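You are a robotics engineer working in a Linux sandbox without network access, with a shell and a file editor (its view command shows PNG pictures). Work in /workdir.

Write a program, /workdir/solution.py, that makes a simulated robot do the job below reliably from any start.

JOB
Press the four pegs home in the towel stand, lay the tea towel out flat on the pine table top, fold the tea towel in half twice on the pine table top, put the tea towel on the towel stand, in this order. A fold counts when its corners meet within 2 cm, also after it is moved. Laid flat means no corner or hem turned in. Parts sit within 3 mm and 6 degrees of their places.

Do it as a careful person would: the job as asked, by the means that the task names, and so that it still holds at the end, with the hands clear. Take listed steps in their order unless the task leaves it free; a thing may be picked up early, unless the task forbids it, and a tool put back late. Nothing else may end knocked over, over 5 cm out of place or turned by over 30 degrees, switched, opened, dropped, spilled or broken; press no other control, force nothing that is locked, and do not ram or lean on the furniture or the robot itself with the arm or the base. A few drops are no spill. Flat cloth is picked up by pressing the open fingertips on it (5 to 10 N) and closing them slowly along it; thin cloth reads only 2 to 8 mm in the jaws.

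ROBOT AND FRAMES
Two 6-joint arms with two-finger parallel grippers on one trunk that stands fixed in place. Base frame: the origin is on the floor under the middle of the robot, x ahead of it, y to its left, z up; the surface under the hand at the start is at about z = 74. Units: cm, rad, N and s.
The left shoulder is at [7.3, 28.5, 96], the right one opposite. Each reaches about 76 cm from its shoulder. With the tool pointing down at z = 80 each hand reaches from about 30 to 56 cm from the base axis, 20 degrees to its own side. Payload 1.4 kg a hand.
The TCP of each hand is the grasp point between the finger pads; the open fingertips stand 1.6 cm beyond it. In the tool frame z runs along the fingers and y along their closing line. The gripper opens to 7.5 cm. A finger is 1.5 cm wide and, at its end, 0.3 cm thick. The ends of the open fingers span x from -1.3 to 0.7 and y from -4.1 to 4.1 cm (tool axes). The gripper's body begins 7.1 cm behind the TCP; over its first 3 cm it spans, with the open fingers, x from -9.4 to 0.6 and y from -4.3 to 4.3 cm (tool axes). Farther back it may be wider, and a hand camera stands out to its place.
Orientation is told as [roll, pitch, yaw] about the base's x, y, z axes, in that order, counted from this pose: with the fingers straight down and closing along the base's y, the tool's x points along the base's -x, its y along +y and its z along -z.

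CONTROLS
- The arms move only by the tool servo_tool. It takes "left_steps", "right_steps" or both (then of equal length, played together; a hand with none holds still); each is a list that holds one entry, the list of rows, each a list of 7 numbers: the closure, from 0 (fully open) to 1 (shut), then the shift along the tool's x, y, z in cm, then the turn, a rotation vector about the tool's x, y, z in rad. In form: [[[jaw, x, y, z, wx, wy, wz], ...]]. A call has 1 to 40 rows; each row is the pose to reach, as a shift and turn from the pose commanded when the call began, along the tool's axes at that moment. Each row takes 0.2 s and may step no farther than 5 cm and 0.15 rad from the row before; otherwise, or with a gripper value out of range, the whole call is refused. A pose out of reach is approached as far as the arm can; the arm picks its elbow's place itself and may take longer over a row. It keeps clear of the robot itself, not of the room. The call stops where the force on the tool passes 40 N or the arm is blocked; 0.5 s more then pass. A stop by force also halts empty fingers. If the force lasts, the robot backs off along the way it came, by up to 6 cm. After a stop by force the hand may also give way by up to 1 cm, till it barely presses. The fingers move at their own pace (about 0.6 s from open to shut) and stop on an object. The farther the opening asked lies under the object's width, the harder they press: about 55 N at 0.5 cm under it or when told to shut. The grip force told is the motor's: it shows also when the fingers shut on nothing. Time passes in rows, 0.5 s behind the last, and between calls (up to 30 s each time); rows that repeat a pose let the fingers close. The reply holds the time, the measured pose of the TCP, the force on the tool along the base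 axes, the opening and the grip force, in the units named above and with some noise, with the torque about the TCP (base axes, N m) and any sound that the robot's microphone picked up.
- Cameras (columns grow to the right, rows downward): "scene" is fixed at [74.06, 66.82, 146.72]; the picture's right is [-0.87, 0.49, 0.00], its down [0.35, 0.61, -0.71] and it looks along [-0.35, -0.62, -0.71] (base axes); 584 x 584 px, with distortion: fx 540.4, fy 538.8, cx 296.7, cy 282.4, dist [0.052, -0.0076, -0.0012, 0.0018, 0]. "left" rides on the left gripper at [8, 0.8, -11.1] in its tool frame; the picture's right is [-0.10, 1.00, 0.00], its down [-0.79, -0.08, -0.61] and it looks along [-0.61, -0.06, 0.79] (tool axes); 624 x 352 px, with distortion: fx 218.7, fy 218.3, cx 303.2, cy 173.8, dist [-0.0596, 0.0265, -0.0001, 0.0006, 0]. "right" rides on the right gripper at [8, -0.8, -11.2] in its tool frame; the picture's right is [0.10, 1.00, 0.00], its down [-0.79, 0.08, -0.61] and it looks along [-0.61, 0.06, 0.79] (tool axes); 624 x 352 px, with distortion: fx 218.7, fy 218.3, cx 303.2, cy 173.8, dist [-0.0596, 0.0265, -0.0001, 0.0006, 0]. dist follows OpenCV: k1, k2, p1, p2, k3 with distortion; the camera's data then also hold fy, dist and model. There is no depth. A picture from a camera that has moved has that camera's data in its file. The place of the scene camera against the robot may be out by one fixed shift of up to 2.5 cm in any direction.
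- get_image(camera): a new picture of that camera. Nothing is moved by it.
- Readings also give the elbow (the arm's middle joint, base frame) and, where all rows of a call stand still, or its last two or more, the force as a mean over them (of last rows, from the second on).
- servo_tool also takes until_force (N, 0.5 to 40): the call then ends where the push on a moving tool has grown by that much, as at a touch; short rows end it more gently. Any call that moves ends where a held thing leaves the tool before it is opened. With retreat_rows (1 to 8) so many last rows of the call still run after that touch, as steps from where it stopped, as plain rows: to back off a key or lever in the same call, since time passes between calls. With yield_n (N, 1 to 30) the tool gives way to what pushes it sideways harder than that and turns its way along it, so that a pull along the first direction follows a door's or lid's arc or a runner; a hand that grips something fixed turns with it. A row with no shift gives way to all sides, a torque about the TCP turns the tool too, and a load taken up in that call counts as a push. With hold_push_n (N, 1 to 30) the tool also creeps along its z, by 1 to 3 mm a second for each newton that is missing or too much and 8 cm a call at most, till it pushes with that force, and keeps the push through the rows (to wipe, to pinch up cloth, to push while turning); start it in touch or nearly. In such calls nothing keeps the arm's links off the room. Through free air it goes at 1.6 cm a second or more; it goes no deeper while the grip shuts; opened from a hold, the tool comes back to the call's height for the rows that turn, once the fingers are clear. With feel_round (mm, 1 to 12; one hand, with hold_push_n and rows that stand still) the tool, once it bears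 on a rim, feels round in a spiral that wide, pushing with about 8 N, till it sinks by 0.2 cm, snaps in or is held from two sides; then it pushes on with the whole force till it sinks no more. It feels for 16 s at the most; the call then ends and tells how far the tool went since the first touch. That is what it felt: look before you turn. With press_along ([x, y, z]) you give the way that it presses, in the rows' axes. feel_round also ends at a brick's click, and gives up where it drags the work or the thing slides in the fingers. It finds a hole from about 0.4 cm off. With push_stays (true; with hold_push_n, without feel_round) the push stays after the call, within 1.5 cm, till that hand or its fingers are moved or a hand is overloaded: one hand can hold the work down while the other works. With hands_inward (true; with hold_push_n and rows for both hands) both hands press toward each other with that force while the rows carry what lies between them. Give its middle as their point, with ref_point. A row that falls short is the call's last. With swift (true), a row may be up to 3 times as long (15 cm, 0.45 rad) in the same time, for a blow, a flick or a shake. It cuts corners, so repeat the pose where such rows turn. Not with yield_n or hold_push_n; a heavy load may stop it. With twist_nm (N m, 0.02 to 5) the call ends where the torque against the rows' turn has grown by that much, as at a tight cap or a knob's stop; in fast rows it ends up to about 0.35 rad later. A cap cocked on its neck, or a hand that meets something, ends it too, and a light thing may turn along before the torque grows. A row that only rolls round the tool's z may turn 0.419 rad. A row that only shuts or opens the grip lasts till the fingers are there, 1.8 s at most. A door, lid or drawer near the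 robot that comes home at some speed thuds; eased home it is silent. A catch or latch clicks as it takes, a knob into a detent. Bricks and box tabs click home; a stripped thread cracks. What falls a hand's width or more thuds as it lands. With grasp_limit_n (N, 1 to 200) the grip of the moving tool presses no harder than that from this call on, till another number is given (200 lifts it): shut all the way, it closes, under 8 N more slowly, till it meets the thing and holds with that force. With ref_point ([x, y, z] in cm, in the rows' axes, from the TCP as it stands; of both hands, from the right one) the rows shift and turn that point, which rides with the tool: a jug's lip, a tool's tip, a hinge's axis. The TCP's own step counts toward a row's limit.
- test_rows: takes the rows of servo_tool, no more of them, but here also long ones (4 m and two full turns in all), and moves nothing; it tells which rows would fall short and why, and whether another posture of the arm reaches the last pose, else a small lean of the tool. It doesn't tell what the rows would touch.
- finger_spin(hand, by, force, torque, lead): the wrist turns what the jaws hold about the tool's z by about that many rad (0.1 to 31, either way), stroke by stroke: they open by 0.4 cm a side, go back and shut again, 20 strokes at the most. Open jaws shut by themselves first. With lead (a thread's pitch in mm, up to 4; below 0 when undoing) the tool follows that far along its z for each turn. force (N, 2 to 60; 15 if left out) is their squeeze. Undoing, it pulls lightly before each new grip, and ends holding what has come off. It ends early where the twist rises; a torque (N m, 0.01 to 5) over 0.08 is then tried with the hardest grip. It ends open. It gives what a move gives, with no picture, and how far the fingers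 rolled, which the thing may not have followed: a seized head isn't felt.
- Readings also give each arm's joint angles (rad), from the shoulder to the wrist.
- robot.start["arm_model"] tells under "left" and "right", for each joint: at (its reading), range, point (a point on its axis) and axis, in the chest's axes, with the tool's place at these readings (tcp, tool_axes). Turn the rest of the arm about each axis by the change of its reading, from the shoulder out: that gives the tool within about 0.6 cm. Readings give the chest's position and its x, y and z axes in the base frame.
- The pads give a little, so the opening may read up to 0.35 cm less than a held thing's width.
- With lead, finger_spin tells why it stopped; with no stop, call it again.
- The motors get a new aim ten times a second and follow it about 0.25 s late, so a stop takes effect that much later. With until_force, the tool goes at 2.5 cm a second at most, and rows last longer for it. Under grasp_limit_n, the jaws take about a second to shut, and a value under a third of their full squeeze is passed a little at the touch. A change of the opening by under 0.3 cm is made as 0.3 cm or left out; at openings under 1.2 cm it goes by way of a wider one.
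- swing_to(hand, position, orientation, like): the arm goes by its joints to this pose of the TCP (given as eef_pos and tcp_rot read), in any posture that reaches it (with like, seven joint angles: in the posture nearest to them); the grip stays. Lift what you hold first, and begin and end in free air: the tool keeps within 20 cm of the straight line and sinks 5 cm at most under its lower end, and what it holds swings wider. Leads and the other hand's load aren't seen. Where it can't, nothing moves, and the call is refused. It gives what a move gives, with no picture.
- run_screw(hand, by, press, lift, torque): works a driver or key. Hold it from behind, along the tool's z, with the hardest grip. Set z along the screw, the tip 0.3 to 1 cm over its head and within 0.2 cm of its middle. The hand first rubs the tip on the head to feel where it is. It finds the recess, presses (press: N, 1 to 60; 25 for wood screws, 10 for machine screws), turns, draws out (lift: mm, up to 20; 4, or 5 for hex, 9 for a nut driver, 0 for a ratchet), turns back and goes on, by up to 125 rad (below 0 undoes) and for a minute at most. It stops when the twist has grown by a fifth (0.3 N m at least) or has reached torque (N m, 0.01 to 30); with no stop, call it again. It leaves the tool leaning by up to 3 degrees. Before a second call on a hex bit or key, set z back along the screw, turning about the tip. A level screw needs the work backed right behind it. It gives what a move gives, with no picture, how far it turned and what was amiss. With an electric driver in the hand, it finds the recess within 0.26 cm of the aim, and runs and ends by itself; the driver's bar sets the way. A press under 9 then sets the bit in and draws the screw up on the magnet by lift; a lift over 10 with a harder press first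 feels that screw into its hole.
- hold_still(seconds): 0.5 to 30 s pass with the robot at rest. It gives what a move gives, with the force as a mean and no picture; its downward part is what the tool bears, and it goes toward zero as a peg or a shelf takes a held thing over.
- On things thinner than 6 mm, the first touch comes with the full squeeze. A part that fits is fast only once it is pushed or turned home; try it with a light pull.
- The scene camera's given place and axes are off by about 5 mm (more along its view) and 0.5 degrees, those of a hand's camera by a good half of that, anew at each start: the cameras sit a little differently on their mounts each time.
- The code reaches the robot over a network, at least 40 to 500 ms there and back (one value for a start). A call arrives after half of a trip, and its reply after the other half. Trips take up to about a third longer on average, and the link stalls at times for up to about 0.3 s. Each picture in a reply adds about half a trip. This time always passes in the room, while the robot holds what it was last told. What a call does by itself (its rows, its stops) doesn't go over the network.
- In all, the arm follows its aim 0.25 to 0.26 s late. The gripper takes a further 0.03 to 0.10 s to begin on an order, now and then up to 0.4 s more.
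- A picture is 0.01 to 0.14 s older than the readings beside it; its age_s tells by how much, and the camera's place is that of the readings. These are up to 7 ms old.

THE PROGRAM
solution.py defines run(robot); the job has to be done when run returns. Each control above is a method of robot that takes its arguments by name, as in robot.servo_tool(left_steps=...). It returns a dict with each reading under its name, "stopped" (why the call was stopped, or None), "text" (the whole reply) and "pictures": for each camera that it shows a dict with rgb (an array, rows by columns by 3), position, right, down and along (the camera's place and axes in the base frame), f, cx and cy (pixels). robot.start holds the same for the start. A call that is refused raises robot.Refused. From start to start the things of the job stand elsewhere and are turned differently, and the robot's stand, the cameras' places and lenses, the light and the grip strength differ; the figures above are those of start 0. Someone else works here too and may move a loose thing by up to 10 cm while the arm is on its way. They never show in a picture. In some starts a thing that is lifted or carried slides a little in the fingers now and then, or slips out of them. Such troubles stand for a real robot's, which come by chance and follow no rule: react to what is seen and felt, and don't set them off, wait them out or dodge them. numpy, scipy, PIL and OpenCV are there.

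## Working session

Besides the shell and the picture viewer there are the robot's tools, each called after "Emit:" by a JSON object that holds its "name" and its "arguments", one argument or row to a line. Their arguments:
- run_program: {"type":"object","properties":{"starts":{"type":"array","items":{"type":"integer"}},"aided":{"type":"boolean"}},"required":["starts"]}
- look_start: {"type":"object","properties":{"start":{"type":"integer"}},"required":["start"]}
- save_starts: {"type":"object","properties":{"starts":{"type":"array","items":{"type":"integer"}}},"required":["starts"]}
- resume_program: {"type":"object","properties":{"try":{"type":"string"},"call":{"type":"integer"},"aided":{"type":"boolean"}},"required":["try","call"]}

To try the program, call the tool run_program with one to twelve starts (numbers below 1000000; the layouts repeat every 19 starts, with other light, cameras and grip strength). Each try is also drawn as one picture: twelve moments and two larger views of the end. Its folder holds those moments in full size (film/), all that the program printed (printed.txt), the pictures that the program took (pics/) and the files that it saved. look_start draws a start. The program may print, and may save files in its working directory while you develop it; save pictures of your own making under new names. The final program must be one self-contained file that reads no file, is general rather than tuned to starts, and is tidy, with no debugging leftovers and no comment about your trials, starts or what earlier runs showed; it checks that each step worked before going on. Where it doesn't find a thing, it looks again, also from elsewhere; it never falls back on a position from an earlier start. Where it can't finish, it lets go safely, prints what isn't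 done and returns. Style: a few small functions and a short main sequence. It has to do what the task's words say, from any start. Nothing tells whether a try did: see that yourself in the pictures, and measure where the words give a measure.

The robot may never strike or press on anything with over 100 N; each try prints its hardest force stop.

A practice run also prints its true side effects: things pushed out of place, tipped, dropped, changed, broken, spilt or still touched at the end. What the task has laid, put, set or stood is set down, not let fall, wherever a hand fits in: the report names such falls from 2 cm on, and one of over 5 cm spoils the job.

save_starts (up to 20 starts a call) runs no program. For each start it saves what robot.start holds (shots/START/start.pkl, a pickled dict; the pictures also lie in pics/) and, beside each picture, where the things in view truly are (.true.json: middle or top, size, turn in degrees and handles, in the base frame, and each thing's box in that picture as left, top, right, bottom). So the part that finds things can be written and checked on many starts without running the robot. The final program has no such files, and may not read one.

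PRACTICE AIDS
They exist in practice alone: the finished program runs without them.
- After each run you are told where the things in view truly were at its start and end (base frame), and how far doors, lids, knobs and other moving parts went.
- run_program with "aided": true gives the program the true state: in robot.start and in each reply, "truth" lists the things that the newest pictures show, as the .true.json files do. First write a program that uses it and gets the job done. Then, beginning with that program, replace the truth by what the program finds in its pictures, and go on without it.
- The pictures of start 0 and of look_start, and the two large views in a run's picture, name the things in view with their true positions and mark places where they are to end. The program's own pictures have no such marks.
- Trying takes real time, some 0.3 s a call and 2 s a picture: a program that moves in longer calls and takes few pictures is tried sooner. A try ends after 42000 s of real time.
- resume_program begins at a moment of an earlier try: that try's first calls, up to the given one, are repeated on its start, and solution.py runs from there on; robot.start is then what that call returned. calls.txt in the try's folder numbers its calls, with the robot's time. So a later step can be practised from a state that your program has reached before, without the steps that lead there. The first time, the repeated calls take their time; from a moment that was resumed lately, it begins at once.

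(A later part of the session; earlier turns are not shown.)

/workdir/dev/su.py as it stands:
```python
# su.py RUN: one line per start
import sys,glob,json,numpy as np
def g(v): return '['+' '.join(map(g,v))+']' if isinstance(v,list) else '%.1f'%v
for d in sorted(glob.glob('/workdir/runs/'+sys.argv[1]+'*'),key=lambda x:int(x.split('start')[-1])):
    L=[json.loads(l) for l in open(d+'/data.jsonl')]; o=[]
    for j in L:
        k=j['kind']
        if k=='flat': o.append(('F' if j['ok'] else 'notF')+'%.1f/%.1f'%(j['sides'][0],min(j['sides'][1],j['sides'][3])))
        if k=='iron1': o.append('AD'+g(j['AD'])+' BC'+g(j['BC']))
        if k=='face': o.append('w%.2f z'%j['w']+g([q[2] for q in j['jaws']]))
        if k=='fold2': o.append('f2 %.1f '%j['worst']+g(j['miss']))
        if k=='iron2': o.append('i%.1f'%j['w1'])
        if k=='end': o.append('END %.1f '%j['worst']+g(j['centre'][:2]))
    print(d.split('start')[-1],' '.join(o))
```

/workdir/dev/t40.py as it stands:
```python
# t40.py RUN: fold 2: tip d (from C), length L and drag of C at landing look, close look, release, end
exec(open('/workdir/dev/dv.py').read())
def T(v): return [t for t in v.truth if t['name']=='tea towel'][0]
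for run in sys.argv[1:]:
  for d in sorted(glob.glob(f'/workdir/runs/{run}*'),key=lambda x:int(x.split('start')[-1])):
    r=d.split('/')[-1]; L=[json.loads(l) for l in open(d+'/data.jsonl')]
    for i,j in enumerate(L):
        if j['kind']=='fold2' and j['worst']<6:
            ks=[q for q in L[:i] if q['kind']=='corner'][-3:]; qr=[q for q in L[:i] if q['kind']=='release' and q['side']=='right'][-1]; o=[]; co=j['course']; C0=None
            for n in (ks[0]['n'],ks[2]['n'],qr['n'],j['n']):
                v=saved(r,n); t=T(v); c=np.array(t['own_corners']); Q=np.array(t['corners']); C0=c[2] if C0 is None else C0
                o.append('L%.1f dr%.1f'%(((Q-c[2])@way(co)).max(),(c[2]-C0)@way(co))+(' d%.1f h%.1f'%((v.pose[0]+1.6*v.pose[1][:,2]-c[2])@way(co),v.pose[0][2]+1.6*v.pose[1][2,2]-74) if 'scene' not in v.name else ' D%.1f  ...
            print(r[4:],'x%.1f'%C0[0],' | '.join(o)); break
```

Emit:
{"name": "run_program", "arguments": {
  "starts": [44,47,49,42,50,51,52,53,54,55,56,58],
  "aided": true
}}

```text
start 44: the program ran to its end; ended at 835 s after 640 calls; force stops 0; side effects: none; picture: runs/098_start44/film.png
truly, at the start (base frame, cm): towel stand middle [50.0, 33.9, 74.8], turned -97.0 degrees; pine peg middle [35.8, -19.5, 77.4], turned -89.0 degrees; pine peg middle [35.9, -24.7, 77.4], turned -89.0 degrees; pine peg middle [36.0, -29.9, 77.4], turned -89.0 degrees; pine peg middle [36.0, -35.1, 77.4], turned -89.0 degrees; tea towel middle [58.4, -30.1, 75.2], its own corners [[44.1, -16.2, 74.1], [46.0, -40.5, 74.1], [71.2, -42.8, 74.1], [70.9, -19.5, 74.1]], 48% lying open; pine table top top [69.5, 40.0, 74.0], turned -90.0 degrees; towel stand top [50.0, 33.9, 75.7], turned -97.0 degrees; peg tray middle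 [35.9, -27.3, 74.6], turned -89.0 degrees
truly, at the end (base frame, cm): towel stand middle [49.5, 33.8, 74.8], turned -97.0 degrees; pine peg middle [60.2, 20.2, 77.5], turned -35.0 degrees; pine peg middle [63.1, 44.5, 77.5], turned -1.0 degrees; pine peg middle [38.8, 47.4, 77.5], turned 18.0 degrees; pine peg middle [35.9, 23.2, 77.5], turned -7.0 degrees; tea towel middle [56.9, 32.3, 76.8], its own corners [[39.5, 33.2, 75.8], [63.6, 25.2, 76.8], [49.7, 20.8, 76.3], [49.2, 31.0, 75.8]], 32% lying open; pine table top top [69.5, 40.0, 74.0], turned -90.0 degrees; towel stand top [49.5, 33.8, 75.7], turned -97.0 degrees; peg tray middle [35.9, -27.3, 74.6], turned -89.0 degrees
real s 1651

start 47: the program ran to its end; ended at 673 s after 515 calls; force stops 0; side effects: none; picture: runs/098_start47/film.png
truly, at the start (base frame, cm): towel stand middle [50.0, 35.6, 74.8], turned -95.0 degrees; pine peg middle [37.8, -24.1, 77.4], turned -89.0 degrees; pine peg middle [37.9, -29.3, 77.4], turned -89.0 degrees; pine peg middle [38.0, -34.5, 77.4], turned -89.0 degrees; pine peg middle [38.1, -39.7, 77.4], turned -89.0 degrees; tea towel middle [58.4, -30.0, 75.2], its own corners [[44.1, -16.1, 74.1], [46.0, -40.4, 74.1], [71.2, -42.7, 74.1], [70.9, -19.5, 74.1]], 48% lying open; pine table top top [69.5, 40.0, 74.0], turned -90.0 degrees; towel stand top [50.0, 35.6, 75.7], turned -95.0 degrees; peg tray middle [38.0, -31.9, 74.6], turned -89.0 degrees
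truly, at the end (base frame, cm): towel stand middle [49.8, 35.5, 74.8], turned -95.0 degrees; pine peg middle [63.0, 46.6, 77.5], turned -2.0 degrees; pine peg middle [38.7, 48.7, 77.5], turned 19.0 degrees; pine peg middle [60.9, 22.3, 77.5], turned -6.0 degrees; pine peg middle [36.6, 24.4, 77.5], turned 0.0 degrees; tea towel middle [52.0, 38.5, 76.8], its own corners [[38.5, 35.5, 75.8], [40.1, 37.7, 75.8], [41.4, 41.6, 75.8], [40.1, 36.9, 75.9]], 26% lying open; pine table top top [69.5, 40.0, 74.0], turned -90.0 degrees; towel stand top [49.8, 35.5, 75.7], turned -95.0 degrees; peg tray middle [38.0, -31.9, 74.6], turned -89.0 degrees
real s 1282

start 49: the program ran to its end; ended at 709 s after 547 calls; force stops 0; side effects: none; picture: runs/098_start49/film.png
truly, at the start (base frame, cm): towel stand middle [51.5, 37.4, 74.8], turned -100.0 degrees; pine peg middle [36.8, -21.0, 77.4], turned -94.0 degrees; pine peg middle [36.4, -26.2, 77.4], turned -94.0 degrees; pine peg middle [36.1, -31.4, 77.4], turned -94.0 degrees; pine peg middle [35.8, -36.5, 77.4], turned -94.0 degrees; tea towel middle [58.4, -30.1, 75.2], its own corners [[44.1, -16.2, 74.1], [46.0, -40.5, 74.1], [71.2, -42.8, 74.1], [70.9, -19.5, 74.1]], 48% lying open; pine table top top [69.5, 40.0, 74.0], turned -90.0 degrees; towel stand top [51.5, 37.4, 75.7], turned -100.0 degrees; peg tray middle [36.3, -28.8, 74.6], turned -94.0 degrees
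truly, at the end (base frame, cm): towel stand middle [51.5, 37.4, 74.8], turned -100.0 degrees; pine peg middle [41.7, 51.6, 77.5], turned 10.0 degrees; pine peg middle [65.7, 47.2, 77.5], turned -6.0 degrees; pine peg middle [61.3, 23.2, 77.5], turned -20.0 degrees; pine peg middle [37.2, 27.6, 77.5], turned 6.0 degrees; tea towel middle [53.0, 39.6, 76.4], its own corners [[40.9, 37.1, 76.6], [41.4, 36.0, 75.8], [41.4, 37.0, 76.0], [41.1, 37.7, 76.2]], 26% lying open; pine table top top [69.5, 40.0, 74.0], turned -90.0 degrees; towel stand top [51.5, 37.4, 75.7], turned -100.0 degrees; peg tray middle [36.3, -28.8, 74.6], turned -94.0 degrees
real s 1369

start 42: the program ran to its end; ended at 971 s after 516 calls; force stops 0; side effects: none; picture: runs/098_start42/film.png
truly, at the start (base frame, cm): towel stand middle [52.1, 24.2, 74.8], turned -116.0 degrees; pine peg middle [36.4, -20.9, 77.4], turned -86.0 degrees; pine peg middle [36.8, -26.1, 77.4], turned -86.0 degrees; pine peg middle [37.2, -31.3, 77.4], turned -86.0 degrees; pine peg middle [37.5, -36.5, 77.4], turned -86.0 degrees; tea towel middle [58.4, -30.1, 75.2], its own corners [[44.1, -16.2, 74.1], [46.0, -40.5, 74.1], [71.2, -42.8, 74.1], [70.9, -19.5, 74.1]], 48% lying open; pine table top top [69.5, 40.0, 74.0], turned -90.0 degrees; towel stand top [52.1, 24.2, 75.7], turned -116.0 degrees; peg tray middle [37.0, -28.7, 74.6], turned -86.0 degrees
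truly, at the end (base frame, cm): towel stand middle [51.7, 24.2, 74.8], turned -116.0 degrees; pine peg middle [68.1, 29.8, 77.5], turned -18.0 degrees; pine peg middle [46.1, 40.5, 77.5], turned 3.0 degrees; pine peg middle [35.4, 18.5, 77.5], turned -22.0 degrees; pine peg middle [57.4, 7.9, 77.5], turned -14.0 degrees; tea towel middle [52.8, 24.6, 76.7], its own corners [[40.8, 28.8, 76.0], [41.9, 26.7, 75.8], [41.7, 27.4, 75.8], [42.6, 30.0, 75.8]], 23% lying open; pine table top top [69.5, 40.0, 74.0], turned -90.0 degrees; towel stand top [51.7, 24.2, 75.7], turned -116.0 degrees; peg tray middle [37.0, -28.7, 74.6], turned -86.0 degrees
real s 1729

start 50: the program ran to its end; ended at 726 s after 521 calls; force stops 0; side effects: none; picture: runs/098_start50/film.png
truly, at the start (base frame, cm): towel stand middle [51.6, 34.6, 74.8], turned -71.0 degrees; pine peg middle [36.3, -24.1, 77.4], turned -87.0 degrees; pine peg middle [36.5, -29.3, 77.4], turned -87.0 degrees; pine peg middle [36.7, -34.5, 77.4], turned -87.0 degrees; pine peg middle [37.0, -39.7, 77.4], turned -87.0 degrees; tea towel middle [58.4, -30.1, 75.2], its own corners [[44.1, -16.2, 74.1], [46.0, -40.5, 74.1], [71.2, -42.8, 74.1], [70.9, -19.5, 74.1]], 48% lying open; pine table top top [69.5, 40.0, 74.0], turned -90.0 degrees; towel stand top [51.6, 34.6, 75.7], turned -71.0 degrees; peg tray middle [36.6, -31.9, 74.6], turned -87.0 degrees
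truly, at the end (base frame, cm): towel stand middle [51.6, 34.5, 74.8], turned -72.0 degrees; pine peg middle [59.3, 50.0, 77.5], turned 0.0 degrees; pine peg middle [36.2, 42.2, 77.5], turned 16.0 degrees; pine peg middle [67.1, 26.8, 77.5], turned 6.0 degrees; pine peg middle [43.9, 19.1, 77.5], turned -4.0 degrees; tea towel middle [51.8, 36.6, 76.4], its own corners [[40.9, 30.6, 76.2], [41.5, 30.4, 75.8], [40.7, 30.9, 75.9], [41.2, 30.9, 76.1]], 27% lying open; pine table top top [69.5, 40.0, 74.0], turned -90.0 degrees; towel stand top [51.6, 34.5, 75.7], turned -72.0 degrees; peg tray middle [36.6, -31.9, 74.6], turned -87.0 degrees
real s 1366

start 51: the program ran to its end; ended at 745 s after 533 calls; force stops 0; side effects: none; picture: runs/098_start51/film.png
truly, at the start (base frame, cm): towel stand middle [51.1, 26.8, 74.8], turned -111.0 degrees; pine peg middle [37.1, -19.8, 77.4], turned -92.0 degrees; pine peg middle [36.9, -25.0, 77.4], turned -92.0 degrees; pine peg middle [36.7, -30.2, 77.4], turned -92.0 degrees; pine peg middle [36.5, -35.4, 77.4], turned -92.0 degrees; tea towel middle [58.4, -30.1, 75.2], its own corners [[44.1, -16.2, 74.1], [46.0, -40.5, 74.1], [71.2, -42.8, 74.1], [70.9, -19.5, 74.1]], 48% lying open; pine table top top [69.5, 40.0, 74.0], turned -90.0 degrees; towel stand top [51.1, 26.8, 75.7], turned -111.0 degrees; peg tray middle [36.8, -27.6, 74.6], turned -92.0 degrees
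truly, at the end (base frame, cm): towel stand middle [51.1, 26.8, 74.8], turned -111.0 degrees; pine peg middle [66.9, 33.8, 77.5], turned -21.0 degrees; pine peg middle [44.1, 42.6, 77.5], turned 1.0 degrees; pine peg middle [35.3, 19.8, 77.5], turned -30.0 degrees; pine peg middle [58.1, 11.0, 77.6], turned -14.0 degrees; tea towel middle [54.5, 26.3, 76.8], its own corners [[41.2, 29.8, 76.1], [41.9, 28.2, 75.8], [42.3, 28.5, 75.9], [52.6, 35.8, 76.9]], 26% lying open; pine table top top [69.5, 40.0, 74.0], turned -90.0 degrees; towel stand top [51.1, 26.8, 75.7], turned -111.0 degrees; peg tray middle [36.8, -27.6, 74.6], turned -92.0 degrees
real s 1439

start 52: the program ran to its end; ended at 728 s after 525 calls; force stops 0; side effects: none; picture: runs/098_start52/film.png
truly, at the start (base frame, cm): towel stand middle [52.2, 27.8, 74.8], turned -106.0 degrees; pine peg middle [36.8, -23.6, 77.4], turned -91.0 degrees; pine peg middle [36.7, -28.8, 77.4], turned -91.0 degrees; pine peg middle [36.6, -34.0, 77.4], turned -91.0 degrees; pine peg middle [36.5, -39.2, 77.4], turned -91.0 degrees; tea towel middle [58.4, -30.1, 75.2], its own corners [[44.1, -16.2, 74.1], [46.0, -40.5, 74.1], [71.2, -42.8, 74.1], [70.9, -19.5, 74.1]], 48% lying open; pine table top top [69.5, 40.0, 74.0], turned -90.0 degrees; towel stand top [52.2, 27.8, 75.7], turned -106.0 degrees; peg tray middle [36.6, -31.4, 74.6], turned -91.0 degrees
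truly, at the end (base frame, cm): towel stand middle [51.7, 27.8, 74.8], turned -105.0 degrees; pine peg middle [60.2, 12.8, 77.5], turned -36.0 degrees; pine peg middle [66.7, 36.3, 77.5], turned -9.0 degrees; pine peg middle [43.1, 42.8, 77.5], turned 23.0 degrees; pine peg middle [36.6, 19.3, 77.5], turned -9.0 degrees; tea towel middle [56.9, 29.1, 76.9], its own corners [[39.6, 30.4, 76.0], [40.6, 30.8, 75.8], [50.5, 29.5, 75.8], [63.6, 25.5, 75.9]], 30% lying open; pine table top top [69.5, 40.0, 74.0], turned -90.0 degrees; towel stand top [51.7, 27.8, 75.7], turned -105.0 degrees; peg tray middle [36.6, -31.4, 74.6], turned -91.0 degrees
real s 1385

start 53: the program ran to its end; ended at 836 s after 542 calls; force stops 0; side effects: none; picture: runs/098_start53/film.png
truly, at the start (base frame, cm): towel stand middle [51.7, 41.1, 74.8], turned -104.0 degrees; pine peg middle [36.8, -19.1, 77.4], turned -89.0 degrees; pine peg middle [36.9, -24.3, 77.4], turned -89.0 degrees; pine peg middle [36.9, -29.5, 77.4], turned -89.0 degrees; pine peg middle [37.0, -34.7, 77.4], turned -89.0 degrees; tea towel middle [58.4, -30.1, 75.2], its own corners [[44.1, -16.2, 74.1], [46.0, -40.5, 74.1], [71.2, -42.8, 74.1], [70.9, -19.5, 74.1]], 48% lying open; pine table top top [69.5, 40.0, 74.0], turned -90.0 degrees; towel stand top [51.7, 41.1, 75.7], turned -104.0 degrees; peg tray middle [36.9, -26.9, 74.6], turned -89.0 degrees
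truly, at the end (base frame, cm): towel stand middle [51.7, 41.1, 74.8], turned -104.0 degrees; pine peg middle [42.9, 56.0, 77.5], turned 15.0 degrees; pine peg middle [66.6, 50.0, 77.5], turned 1.0 degrees; pine peg middle [60.6, 26.4, 77.5], turned -18.0 degrees; pine peg middle [36.9, 32.3, 77.5], turned 6.0 degrees; tea towel middle [58.2, 42.1, 76.7], its own corners [[41.1, 39.6, 75.8], [42.0, 38.2, 75.8], [51.1, 44.4, 75.8], [57.2, 40.5, 75.8]], 30% lying open; pine table top top [69.5, 40.0, 74.0], turned -90.0 degrees; towel stand top [51.7, 41.1, 75.7], turned -104.0 degrees; peg tray middle [36.9, -26.9, 74.6], turned -89.0 degrees
real s 1577

start 54: the program ran to its end; ended at 910 s after 512 calls; force stops 0; side effects: none; picture: runs/098_start54/film.png
truly, at the start (base frame, cm): towel stand middle [49.5, 39.2, 74.8], turned -81.0 degrees; pine peg middle [36.6, -23.7, 77.4], turned -91.0 degrees; pine peg middle [36.5, -28.9, 77.4], turned -91.0 degrees; pine peg middle [36.4, -34.1, 77.4], turned -91.0 degrees; pine peg middle [36.3, -39.3, 77.4], turned -91.0 degrees; tea towel middle [58.4, -30.1, 75.2], its own corners [[44.1, -16.2, 74.1], [46.0, -40.5, 74.1], [71.2, -42.8, 74.1], [70.9, -19.5, 74.1]], 48% lying open; pine table top top [69.5, 40.0, 74.0], turned -90.0 degrees; towel stand top [49.5, 39.2, 75.7], turned -81.0 degrees; peg tray middle [36.4, -31.5, 74.6], turned -91.0 degrees
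truly, at the end (base frame, cm): towel stand middle [49.5, 39.1, 74.8], turned -81.0 degrees; pine peg middle [35.5, 49.3, 77.5], turned 14.0 degrees; pine peg middle [59.7, 53.1, 77.5], turned 12.0 degrees; pine peg middle [63.4, 28.9, 77.5], turned 0.0 degrees; pine peg middle [39.3, 25.2, 77.5], turned 2.0 degrees; tea towel middle [50.4, 41.8, 76.7], its own corners [[38.2, 41.4, 76.3], [38.8, 40.8, 75.8], [38.4, 41.9, 75.9], [38.7, 42.9, 76.0]], 26% lying open; pine table top top [69.5, 40.0, 74.0], turned -90.0 degrees; towel stand top [49.5, 39.1, 75.7], turned -81.0 degrees; peg tray middle [36.4, -31.5, 74.6], turned -91.0 degrees
real s 1646

start 55: the program ran to its end; ended at 788 s after 496 calls; force stops 0; side effects: none; picture: runs/098_start55/film.png
truly, at the start (base frame, cm): towel stand middle [49.2, 34.2, 74.8], turned -74.0 degrees; pine peg middle [37.0, -23.4, 77.4], turned -89.0 degrees; pine peg middle [37.1, -28.6, 77.4], turned -89.0 degrees; pine peg middle [37.1, -33.8, 77.4], turned -89.0 degrees; pine peg middle [37.2, -39.0, 77.4], turned -89.0 degrees; tea towel middle [58.4, -30.1, 75.2], its own corners [[44.1, -16.2, 74.1], [46.0, -40.5, 74.1], [71.2, -42.8, 74.1], [70.9, -19.5, 74.1]], 48% lying open; pine table top top [69.5, 40.0, 74.0], turned -90.0 degrees; towel stand top [49.2, 34.2, 75.7], turned -74.0 degrees; peg tray middle [37.1, -31.2, 74.6], turned -89.0 degrees
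truly, at the end (base frame, cm): towel stand middle [49.0, 34.2, 74.8], turned -74.0 degrees; pine peg middle [57.4, 49.2, 77.5], turned 5.0 degrees; pine peg middle [33.9, 42.6, 77.5], turned 12.0 degrees; pine peg middle [63.9, 25.7, 77.5], turned -1.0 degrees; pine peg middle [40.5, 19.3, 77.5], turned 0.0 degrees; tea towel middle [49.2, 36.3, 76.4], its own corners [[37.9, 30.3, 76.0], [38.3, 30.7, 75.8], [38.2, 32.0, 76.0], [38.2, 32.0, 76.2]], 26% lying open; pine table top top [69.5, 40.0, 74.0], turned -90.0 degrees; towel stand top [49.0, 34.2, 75.7], turned -74.0 degrees; peg tray middle [37.1, -31.2, 74.6], turned -89.0 degrees
real s 1451

start 56: the program ran to its end; ended at 563 s after 421 calls; force stops 0; side effects: none; picture: runs/098_start56/film.png
truly, at the start (base frame, cm): towel stand middle [51.1, 36.0, 74.8], turned -68.0 degrees; pine peg middle [37.5, -20.9, 77.4], turned -89.0 degrees; pine peg middle [37.6, -26.1, 77.4], turned -89.0 degrees; pine peg middle [37.7, -31.3, 77.4], turned -89.0 degrees; pine peg middle [37.8, -36.5, 77.4], turned -89.0 degrees; tea towel middle [58.4, -30.1, 75.2], its own corners [[44.1, -16.2, 74.1], [46.0, -40.5, 74.1], [71.2, -42.8, 74.1], [70.9, -19.5, 74.1]], 48% lying open; pine table top top [69.5, 40.0, 74.0], turned -90.0 degrees; towel stand top [51.1, 36.0, 75.7], turned -68.0 degrees; peg tray middle [37.7, -28.7, 74.6], turned -89.0 degrees
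truly, at the end (base frame, cm): towel stand middle [51.1, 36.0, 74.8], turned -68.0 degrees; pine peg middle [35.2, 42.6, 77.5], turned 2.0 degrees; pine peg middle [57.8, 51.9, 77.5], turned 4.0 degrees; pine peg middle [67.0, 29.3, 77.5], turned -2.0 degrees; pine peg middle [44.4, 20.0, 77.5], turned -5.0 degrees; tea towel middle [47.4, -4.5, 74.2], its own corners [[28.2, -6.3, 74.5], [59.3, -18.9, 74.8], [59.3, -20.2, 74.1], [28.0, -6.8, 74.0]], 53% lying open; pine table top top [69.5, 40.0, 74.0], turned -90.0 degrees; towel stand top [51.1, 36.0, 75.7], turned -68.0 degrees; peg tray middle [37.7, -28.8, 74.6], turned -89.0 degrees
<run_path>.Trouble: the towel slipped out of the fingers
real s 967

start 58: the program ran to its end; ended at 761 s after 561 calls; force stops 0; side effects: none; picture: runs/098_start58/film.png
truly, at the start (base frame, cm): towel stand middle [51.6, 34.0, 74.8], turned -111.0 degrees; pine peg middle [37.6, -23.8, 77.4], turned -94.0 degrees; pine peg middle [37.2, -29.0, 77.4], turned -94.0 degrees; pine peg middle [36.9, -34.2, 77.4], turned -94.0 degrees; pine peg middle [36.5, -39.4, 77.4], turned -94.0 degrees; tea towel middle [58.4, -30.1, 75.2], its own corners [[44.1, -16.2, 74.1], [46.0, -40.5, 74.1], [71.2, -42.8, 74.1], [70.9, -19.5, 74.1]], 48% lying open; pine table top top [69.5, 40.0, 74.0], turned -90.0 degrees; towel stand top [51.6, 34.0, 75.7], turned -111.0 degrees; peg tray middle [37.1, -31.6, 74.6], turned -94.0 degrees
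truly, at the end (base frame, cm): towel stand middle [51.0, 33.8, 74.8], turned -111.0 degrees; pine peg middle [66.7, 40.9, 77.5], turned -10.0 degrees; pine peg middle [43.9, 49.5, 77.5], turned 12.0 degrees; pine peg middle [35.2, 26.7, 77.5], turned -9.0 degrees; pine peg middle [58.1, 18.1, 77.5], turned -4.0 degrees; tea towel middle [52.5, 35.6, 76.6], its own corners [[39.9, 34.1, 76.4], [41.0, 35.0, 75.8], [40.7, 35.0, 76.0], [40.5, 35.6, 76.2]], 25% lying open; pine table top top [69.5, 40.0, 74.0], turned -90.0 degrees; towel stand top [51.0, 33.8, 75.7], turned -111.0 degrees; peg tray middle [37.1, -31.6, 74.6], turned -94.0 degrees
real s 1491
```

```bash
cd /workdir; python3 dev/su.py 098; grep "REGRIP\|RETRY\|>.Trouble\|Error" runs/098*/log.txt | cut -c10-130
```

```text
42 F33.6/39.6 AD[-1.0 -0.2 0.6] BC[0.2 0.2 0.7] w0.23 z[-1.8 -1.2] f2 1.7 [[-0.1 -0.6 0.6] [0.1 -0.2 -0.1] [-0.1 0.2 0.1] [-0.4 1.0 0.3]] i1.7 w0.38 z[-3.7 -0.5 -1.5 -2.3] i3.4 END 3.4 [0.7 0.3]
44 notF33.2/37.3 notF33.0/38.6 F32.5/38.9 AD[-2.0 -0.9 0.2] BC[0.9 0.8 0.1] w0.28 z[-3.4 -1.2] f2 4.8 [[-2.5 0.4 0.0] [0.7 0.5 -0.1] [-0.7 -0.5 0.1] [-1.0 4.3 -0.4]] i5.1 w0.17 z[-2.1 2.3 1.2 2.8] AD[-5.4 8.3 0.0] BC[13.0 -6.5 0.5] END 25.4 [7.3 -2.2]
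47 F33.4/39.7 AD[0.8 -2.9 0.3] BC[-0.3 0.4 0.7] w0.27 z[-0.8 -2.0] f2 6.0 [[1.9 -4.0 0.0] [0.7 -1.4 0.0] [-0.7 1.4 0.0] [1.1 -1.8 0.1]] i5.6 w0.24 z[-2.1 -0.1 0.1 -0.5] i6.8 END 6.8 [2.1 2.4]
49 F33.7/39.7 AD[-0.7 -0.6 0.5] BC[0.2 0.2 0.5] w0.27 z[-2.9 -2.3] f2 1.8 [[-0.8 0.1 0.8] [0.3 -0.3 -0.1] [-0.3 0.3 0.1] [-1.1 0.7 0.3]] i1.7 w0.40 z[-2.6 -1.1 -1.5 -2.2] i1.8 END 1.8 [1.1 2.1]
50 F33.7/39.6 AD[-0.2 -0.2 0.1] BC[0.7 0.4 0.6] w0.28 z[-2.5 -1.8] f2 0.7 [[-0.1 -0.2 0.5] [0.2 -0.1 -0.1] [-0.2 0.1 0.1] [0.0 0.4 0.3]] i0.7 w0.40 z[-2.9 -1.7 -2.5 -2.4] i0.9 END 0.9 [-0.2 2.2]
51 F33.4/39.5 AD[-2.3 -1.9 1.5] BC[-0.1 -0.2 0.8] w0.20 z[-2.2 -1.9] f2 4.4 [[-1.4 -0.2 0.1] [0.0 -0.2 -0.1] [-0.0 0.2 0.1] [-2.7 3.3 -0.1]] i4.5 w0.24 z[-2.5 -0.5 -0.6 -0.6] i13.2 END 13.2 [2.9 -0.5]
52 F33.5/39.5 AD[-1.6 -0.5 0.5] BC[0.2 -0.0 0.4] w0.19 z[-2.6 0.4] f2 20.7 [[2.1 -10.5 0.4] [2.4 -9.7 0.0] [-2.4 9.7 0.0] [14.2 6.1 0.4]] i20.5 w0.27 z[-2.9 -1.9] i24.5 END 24.5 [5.0 1.0]
53 F33.4/39.5 AD[-2.8 -1.5 0.4] BC[-0.5 0.2 1.3] w0.18 z[-2.6 2.3] f2 22.5 [[1.7 -10.4 0.3] [2.7 -10.9 0.2] [-2.7 10.9 -0.2] [17.3 1.6 -0.1]] i22.3 w0.24 z[-2.5 -1.5] i16.1 END 16.1 [6.2 1.1]
54 F33.8/39.6 AD[0.1 -0.3 0.2] BC[-0.2 0.5 0.8] w0.26 z[-2.5 -2.3] f2 1.5 [[0.0 -0.6 0.5] [0.3 -0.2 -0.1] [-0.3 0.2 0.1] [-0.8 0.7 0.2]] i1.6 w0.30 z[-3.4 -1.6 -2.6 -2.9] i2.1 END 2.1 [0.3 2.5]
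55 F33.5/39.6 AD[-1.0 -0.2 0.3] BC[-0.4 0.3 0.5] w0.23 z[-2.3 -1.6] f2 1.9 [[0.1 -1.1 0.8] [0.2 -0.6 -0.1] [-0.2 0.6 0.1] [-0.2 0.5 0.4]] i1.6 w0.39 z[-3.3 -2.0 -1.9 -2.3] i1.7 END 1.7 [0.2 2.1]
56 F33.7/39.6 AD[0.2 0.1 0.3] BC[1.1 0.4 0.7] w0.00 z[]
58 F33.4/39.5 AD[-0.6 -0.4 0.3] BC[0.1 0.0 0.5] w0.25 z[-2.6 -2.3] f2 1.3 [[-0.1 -0.8 0.8] [0.0 0.1 -0.1] [-0.0 -0.1 0.1] [-0.6 0.3 0.4]] i1.2 w0.40 z[-3.1 -1.2 -1.9 -2.6] i1.6 END 1.6 [1.1 1.8]
start56/log.txt:<run_path>.Trouble: the towel slipped out of the fingers
```

```bash
cd /workdir; python3 dev/t39.py 098; python3 dev/t35.py 098 | cut -c1-200;  python3 dev/t40.py 098
```

```text
098 42 w0.16/0.16 in2.4 pz-0.8 z-0.5 h1.8 t-49 l30 A [ 0.4  0.3  2.4] [-1.0  0.6  2.5] [-2.2  1.1  0.9] [-2.4  1.5  0.9] [-2.9  1.7  0.6] Dmove [-0.4  0.4]
098 44 w0.14/0.14 in2.5 pz-1.0 z-0.8 h2.0 t-45 l30 A [-0.2  0.1  2.9] [-0.9  0.8  2.7] [-1.7  1.4  1.0] [-2.6  1.8  0.7] [-4.4  1.5  0.3] Dmove [-0.6  0.7]
098 47 w0.15/0.12 in2.3 pz 0.4 z 0.9 h1.7 t-45 l30 A [ 0.1 -0.8  1.1] [-0.2 -1.9  0.2] [-0.5 -1.8  0.3] [-0.7 -1.7  0.3] [-1.5 -1.3  0.3] Dmove [-0.8  0.5]
098 49 w0.13/0.13 in2.3 pz-0.2 z-0.0 h1.7 t-46 l30 A [ 0.2  0.1  1.8] [-1.3  0.8  2.4] [-2.1  1.3  0.6] [-2.2  1.5  0.6] [-2.4  1.7  0.6] Dmove [-0.4  0.3]
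098 50 w0.17/0.16 in2.4 pz-0.0 z 0.2 h1.8 t-45 l29 A [ 0.4 -0.1  1.7] [-0.9  0.7  2.3] [-1.5  1.1  1.6] [-1.6  1.3  1.5] [-2.1  1.6  0.2] Dmove [-0.2  0.2]
098 51 w0.17/0.14 in2.8 pz-0.1 z-0.1 h1.8 t-46 l30 A [ 0.2  0.3  1.8] [-1.4  0.7  2.0] [-1.7  0.7  1.6] [-3.3  0.5  1.2] [-4.2  0.5  1.6] Dmove [-0.5  0.1]
098 52 w0.15/0.15 in2.7 pz-1.0 z-0.7 h1.8 t-45 l29 A [ 0.3  0.5  2.5] [-1.6  0.4  2.8] [-3.0  1.2  1.0] [-3.0  1.7  0.7] [-3.5  1.8  0.5] Dmove [-0.2  0.6]
098 53 w0.16/0.14 in2.3 pz-0.4 z-0.2 h1.6 t-46 l30 A [-0.0 -0.1  1.9] [-2.5  0.3  0.4] [-2.5  0.3  0.4] [-3.1  0.5  0.2] [-4.2  0.4  0.0] Dmove [-0.1  0.1]
098 54 w0.17/0.17 in2.3 pz 0.3 z 0.8 h1.6 t-45 l30 A [ 0.5 -0.6  1.1] [ 0.5 -0.3  1.9] [-0.7  0.9  0.4] [-0.9  1.1  0.4] [-2.1  1.6  0.1] Dmove [-0.3  0.1]
098 55 w0.16/0.16 in2.9 pz-0.9 z-0.7 h1.8 t-46 l30 A [ 0.5  0.8  2.5] [-0.9  1.1  2.3] [-1.8  1.6  0.6] [-2.1  1.9  0.2] [-2.6  1.9  0.1] Dmove [-0.6  0.2]
098 56 w0.17/0.17 in2.2 pz-0.6 z-0.3 h1.7 t-45 l29 A [ 0.4  0.1  2.2] [-0.0  0.9  2.1] [-0.2  1.4  1.5] [ 0.5  2.1  1.2] [-0.2  2.3  0.4] Dmove [ 0.8  0.5]
098 58 w0.15/0.15 in2.0 pz-0.3 z 0.1 h1.6 t-45 l30 A [ 0.1 -0.7  1.9] [-0.4  0.7  2.6] [-1.9  1.1  0.9] [-2.0  1.4  0.7] [-2.2  1.4  0.4] Dmove [-0.1  0.2]
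098 42 | see[-0.5 -0.0] tip[ 1.5 -1.5] z-0.5 x 0.5 flop[-2.2  1.1] end[-1.0 -0.2  0.6] | see[ 0.7  0.0] tip[ 0.7  1.2] z-1.1 x-0.4 flop[-0.6 -1.1] end[ 0.2  0.2  0.7]
098 44 | see[ 0.1 -0.0] tip[ 1.8 -1.7] z-0.8 x-0.1 flop[-1.7  1.4] end[-2.0 -0.9  0.2] | see[ 0.5 -0.6] tip[ 1.4  0.5] z 0.1 x 1.2 flop[-0.5  0.3] end[ 0.9  0.8  0.1]
098 47 | see[-0.5  0.2] tip[ 1.5 -1.1] z 0.9 x-0.5 flop[-0.5 -1.8] end[ 0.8 -2.9  0.3] | see[ 0.6 -0.2] tip[ 0.5  0.8] z-1.0 x-0.1 flop[-0.8 -0.5] end[-0.3  0.4  0.7]
098 49 | see[-0.3 -0.4] tip[ 1.3 -2.0] z-0.0 x 0.2 flop[-2.1  1.3] end[-0.7 -0.6  0.5] | see[ 0.3  0.1] tip[ 1.0  0.8] z-1.4 x-0.4 flop[-0.8 -0.6] end[ 0.2  0.2  0.5]
098 50 | see[-0.5 -0.2] tip[ 1.7 -1.6] z 0.2 x 0.2 flop[-1.5  1.1] end[-0.2 -0.2  0.1] | see[-0.2  0.1] tip[ 1.1  1.0] z-1.0 x-0.2 flop[-0.6 -0.7] end[ 0.7  0.4  0.6]
098 51 | see[-0.5 -0.7] tip[ 1.5 -2.3] z-0.1 x 0.3 flop[-1.7  0.7] end[-2.3 -1.9  1.5] | see[-0.1 -0.5] tip[ 0.5  0.7] z-0.9 x-0.1 flop[-0.8 -1.0] end[-0.1 -0.2  0.8]
098 52 | see[-0.2  0.0] tip[ 1.7 -1.7] z-0.7 x 0.6 flop[-3.0  1.2] end[-1.6 -0.5  0.5] | see[ 0.2 -0.5] tip[ 0.5  0.8] z-0.9 x-0.4 flop[-0.2 -0.9] end[ 0.2 -0.0  0.4]
098 53 | see[-0.5 -0.1] tip[ 1.3 -1.8] z-0.2 x-0.1 flop[-2.5  0.3] end[-2.8 -1.5  0.4] | see[ 0.1 -0.4] tip[ 1.6  0.9] z-1.1 x 0.6 flop[-2.2 -0.8] end[-0.5  0.2  1.3]
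098 54 | see[-0.3 -0.2] tip[ 1.8 -1.8] z 0.8 x-0.0 flop[-0.7  0.9] end[ 0.1 -0.3  0.2] | see[ 0.2 -0.1] tip[ 0.6  0.8] z-0.9 x-0.1 flop[-0.8 -0.3] end[-0.2  0.5  0.8]
098 55 | see[-0.6 -0.3] tip[ 1.0 -1.9] z-0.7 x 0.9 flop[-1.8  1.6] end[-1.0 -0.2  0.3] | see[ 0.3  0.1] tip[ 0.3  1.0] z-1.1 x-0.4 flop[-0.7 -0.8] end[-0.4  0.3  0.5]
098 56 | see[-0.5 -0.4] tip[ 1.2 -1.8] z-0.3 x 0.4 flop[-0.2  1.4] end[ 0.2  0.1  0.3] | see[ 0.4  0.3] tip[ 1.4  1.1] z-0.9 x-0.2 flop[-0.6 -0.8] end[ 1.1  0.4  0.7]
098 58 | see[-0.4  0.0] tip[ 1.5 -1.6] z 0.1 x-0.4 flop[-1.9  1.1] end[-0.6 -0.4  0.3] | see[ 0.1  0.2] tip[ 0.2  1.1] z-0.8 x-0.7 flop[-0.0 -0.9] end[ 0.1  0.0  0.5]
start42 x31.3 L17.8 dr0.0 d12.2 h12.5 | L15.6 dr0.0 d2.8 h4.5 | L15.8 dr-0.7 d2.0 h1.9 | L16.0 dr-0.6 D-0.3 top3.0
start44 x31.0 L17.9 dr0.0 d11.6 h12.2 | L15.4 dr0.0 d2.3 h4.3 | L15.3 dr0.1 d1.9 h1.7 | L15.6 dr-0.2 D-0.3 top3.0
start47 x30.3 L19.7 dr0.0 d12.6 h12.5 | L17.7 dr-0.1 d5.0 h4.4 | L17.6 dr-0.4 d4.3 h1.9 | L17.7 dr-0.4 D1.8 top2.8
start49 x30.5 L18.0 dr0.0 d12.1 h12.5 | L16.2 dr-0.4 d3.7 h4.4 | L16.2 dr-0.4 d2.4 h1.7 | L16.3 dr-0.4 D-0.8 top3.0
start50 x30.2 L19.1 dr0.0 d12.4 h12.4 | L16.7 dr-0.2 d3.6 h4.2 | L16.4 dr-0.7 d2.9 h1.8 | L16.7 dr-0.6 D0.2 top4.3
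start51 x30.2 L17.9 dr0.0 d13.2 h12.5 | L15.4 dr0.0 d2.6 h4.4 | L15.2 dr-0.0 d1.5 h1.8 | L15.4 dr-0.0 D-2.7 top2.8
start54 x30.2 L18.3 dr0.0 d12.2 h12.5 | L15.8 dr-0.1 d3.1 h4.5 | L16.0 dr-0.0 d2.5 h1.7 | L16.4 dr-0.1 D-0.5 top2.7
start55 x31.4 L17.4 dr0.0 d11.8 h12.5 | L16.6 dr0.1 d3.5 h4.3 | L16.8 dr-0.3 d2.7 h1.8 | L16.8 dr-0.2 D0.0 top2.7
start58 x30.0 L18.6 dr0.0 d12.3 h12.5 | L16.5 dr-0.1 d3.4 h4.5 | L16.3 dr-0.2 d2.4 h1.7 | L16.5 dr-0.2 D-0.6 top4.2
```

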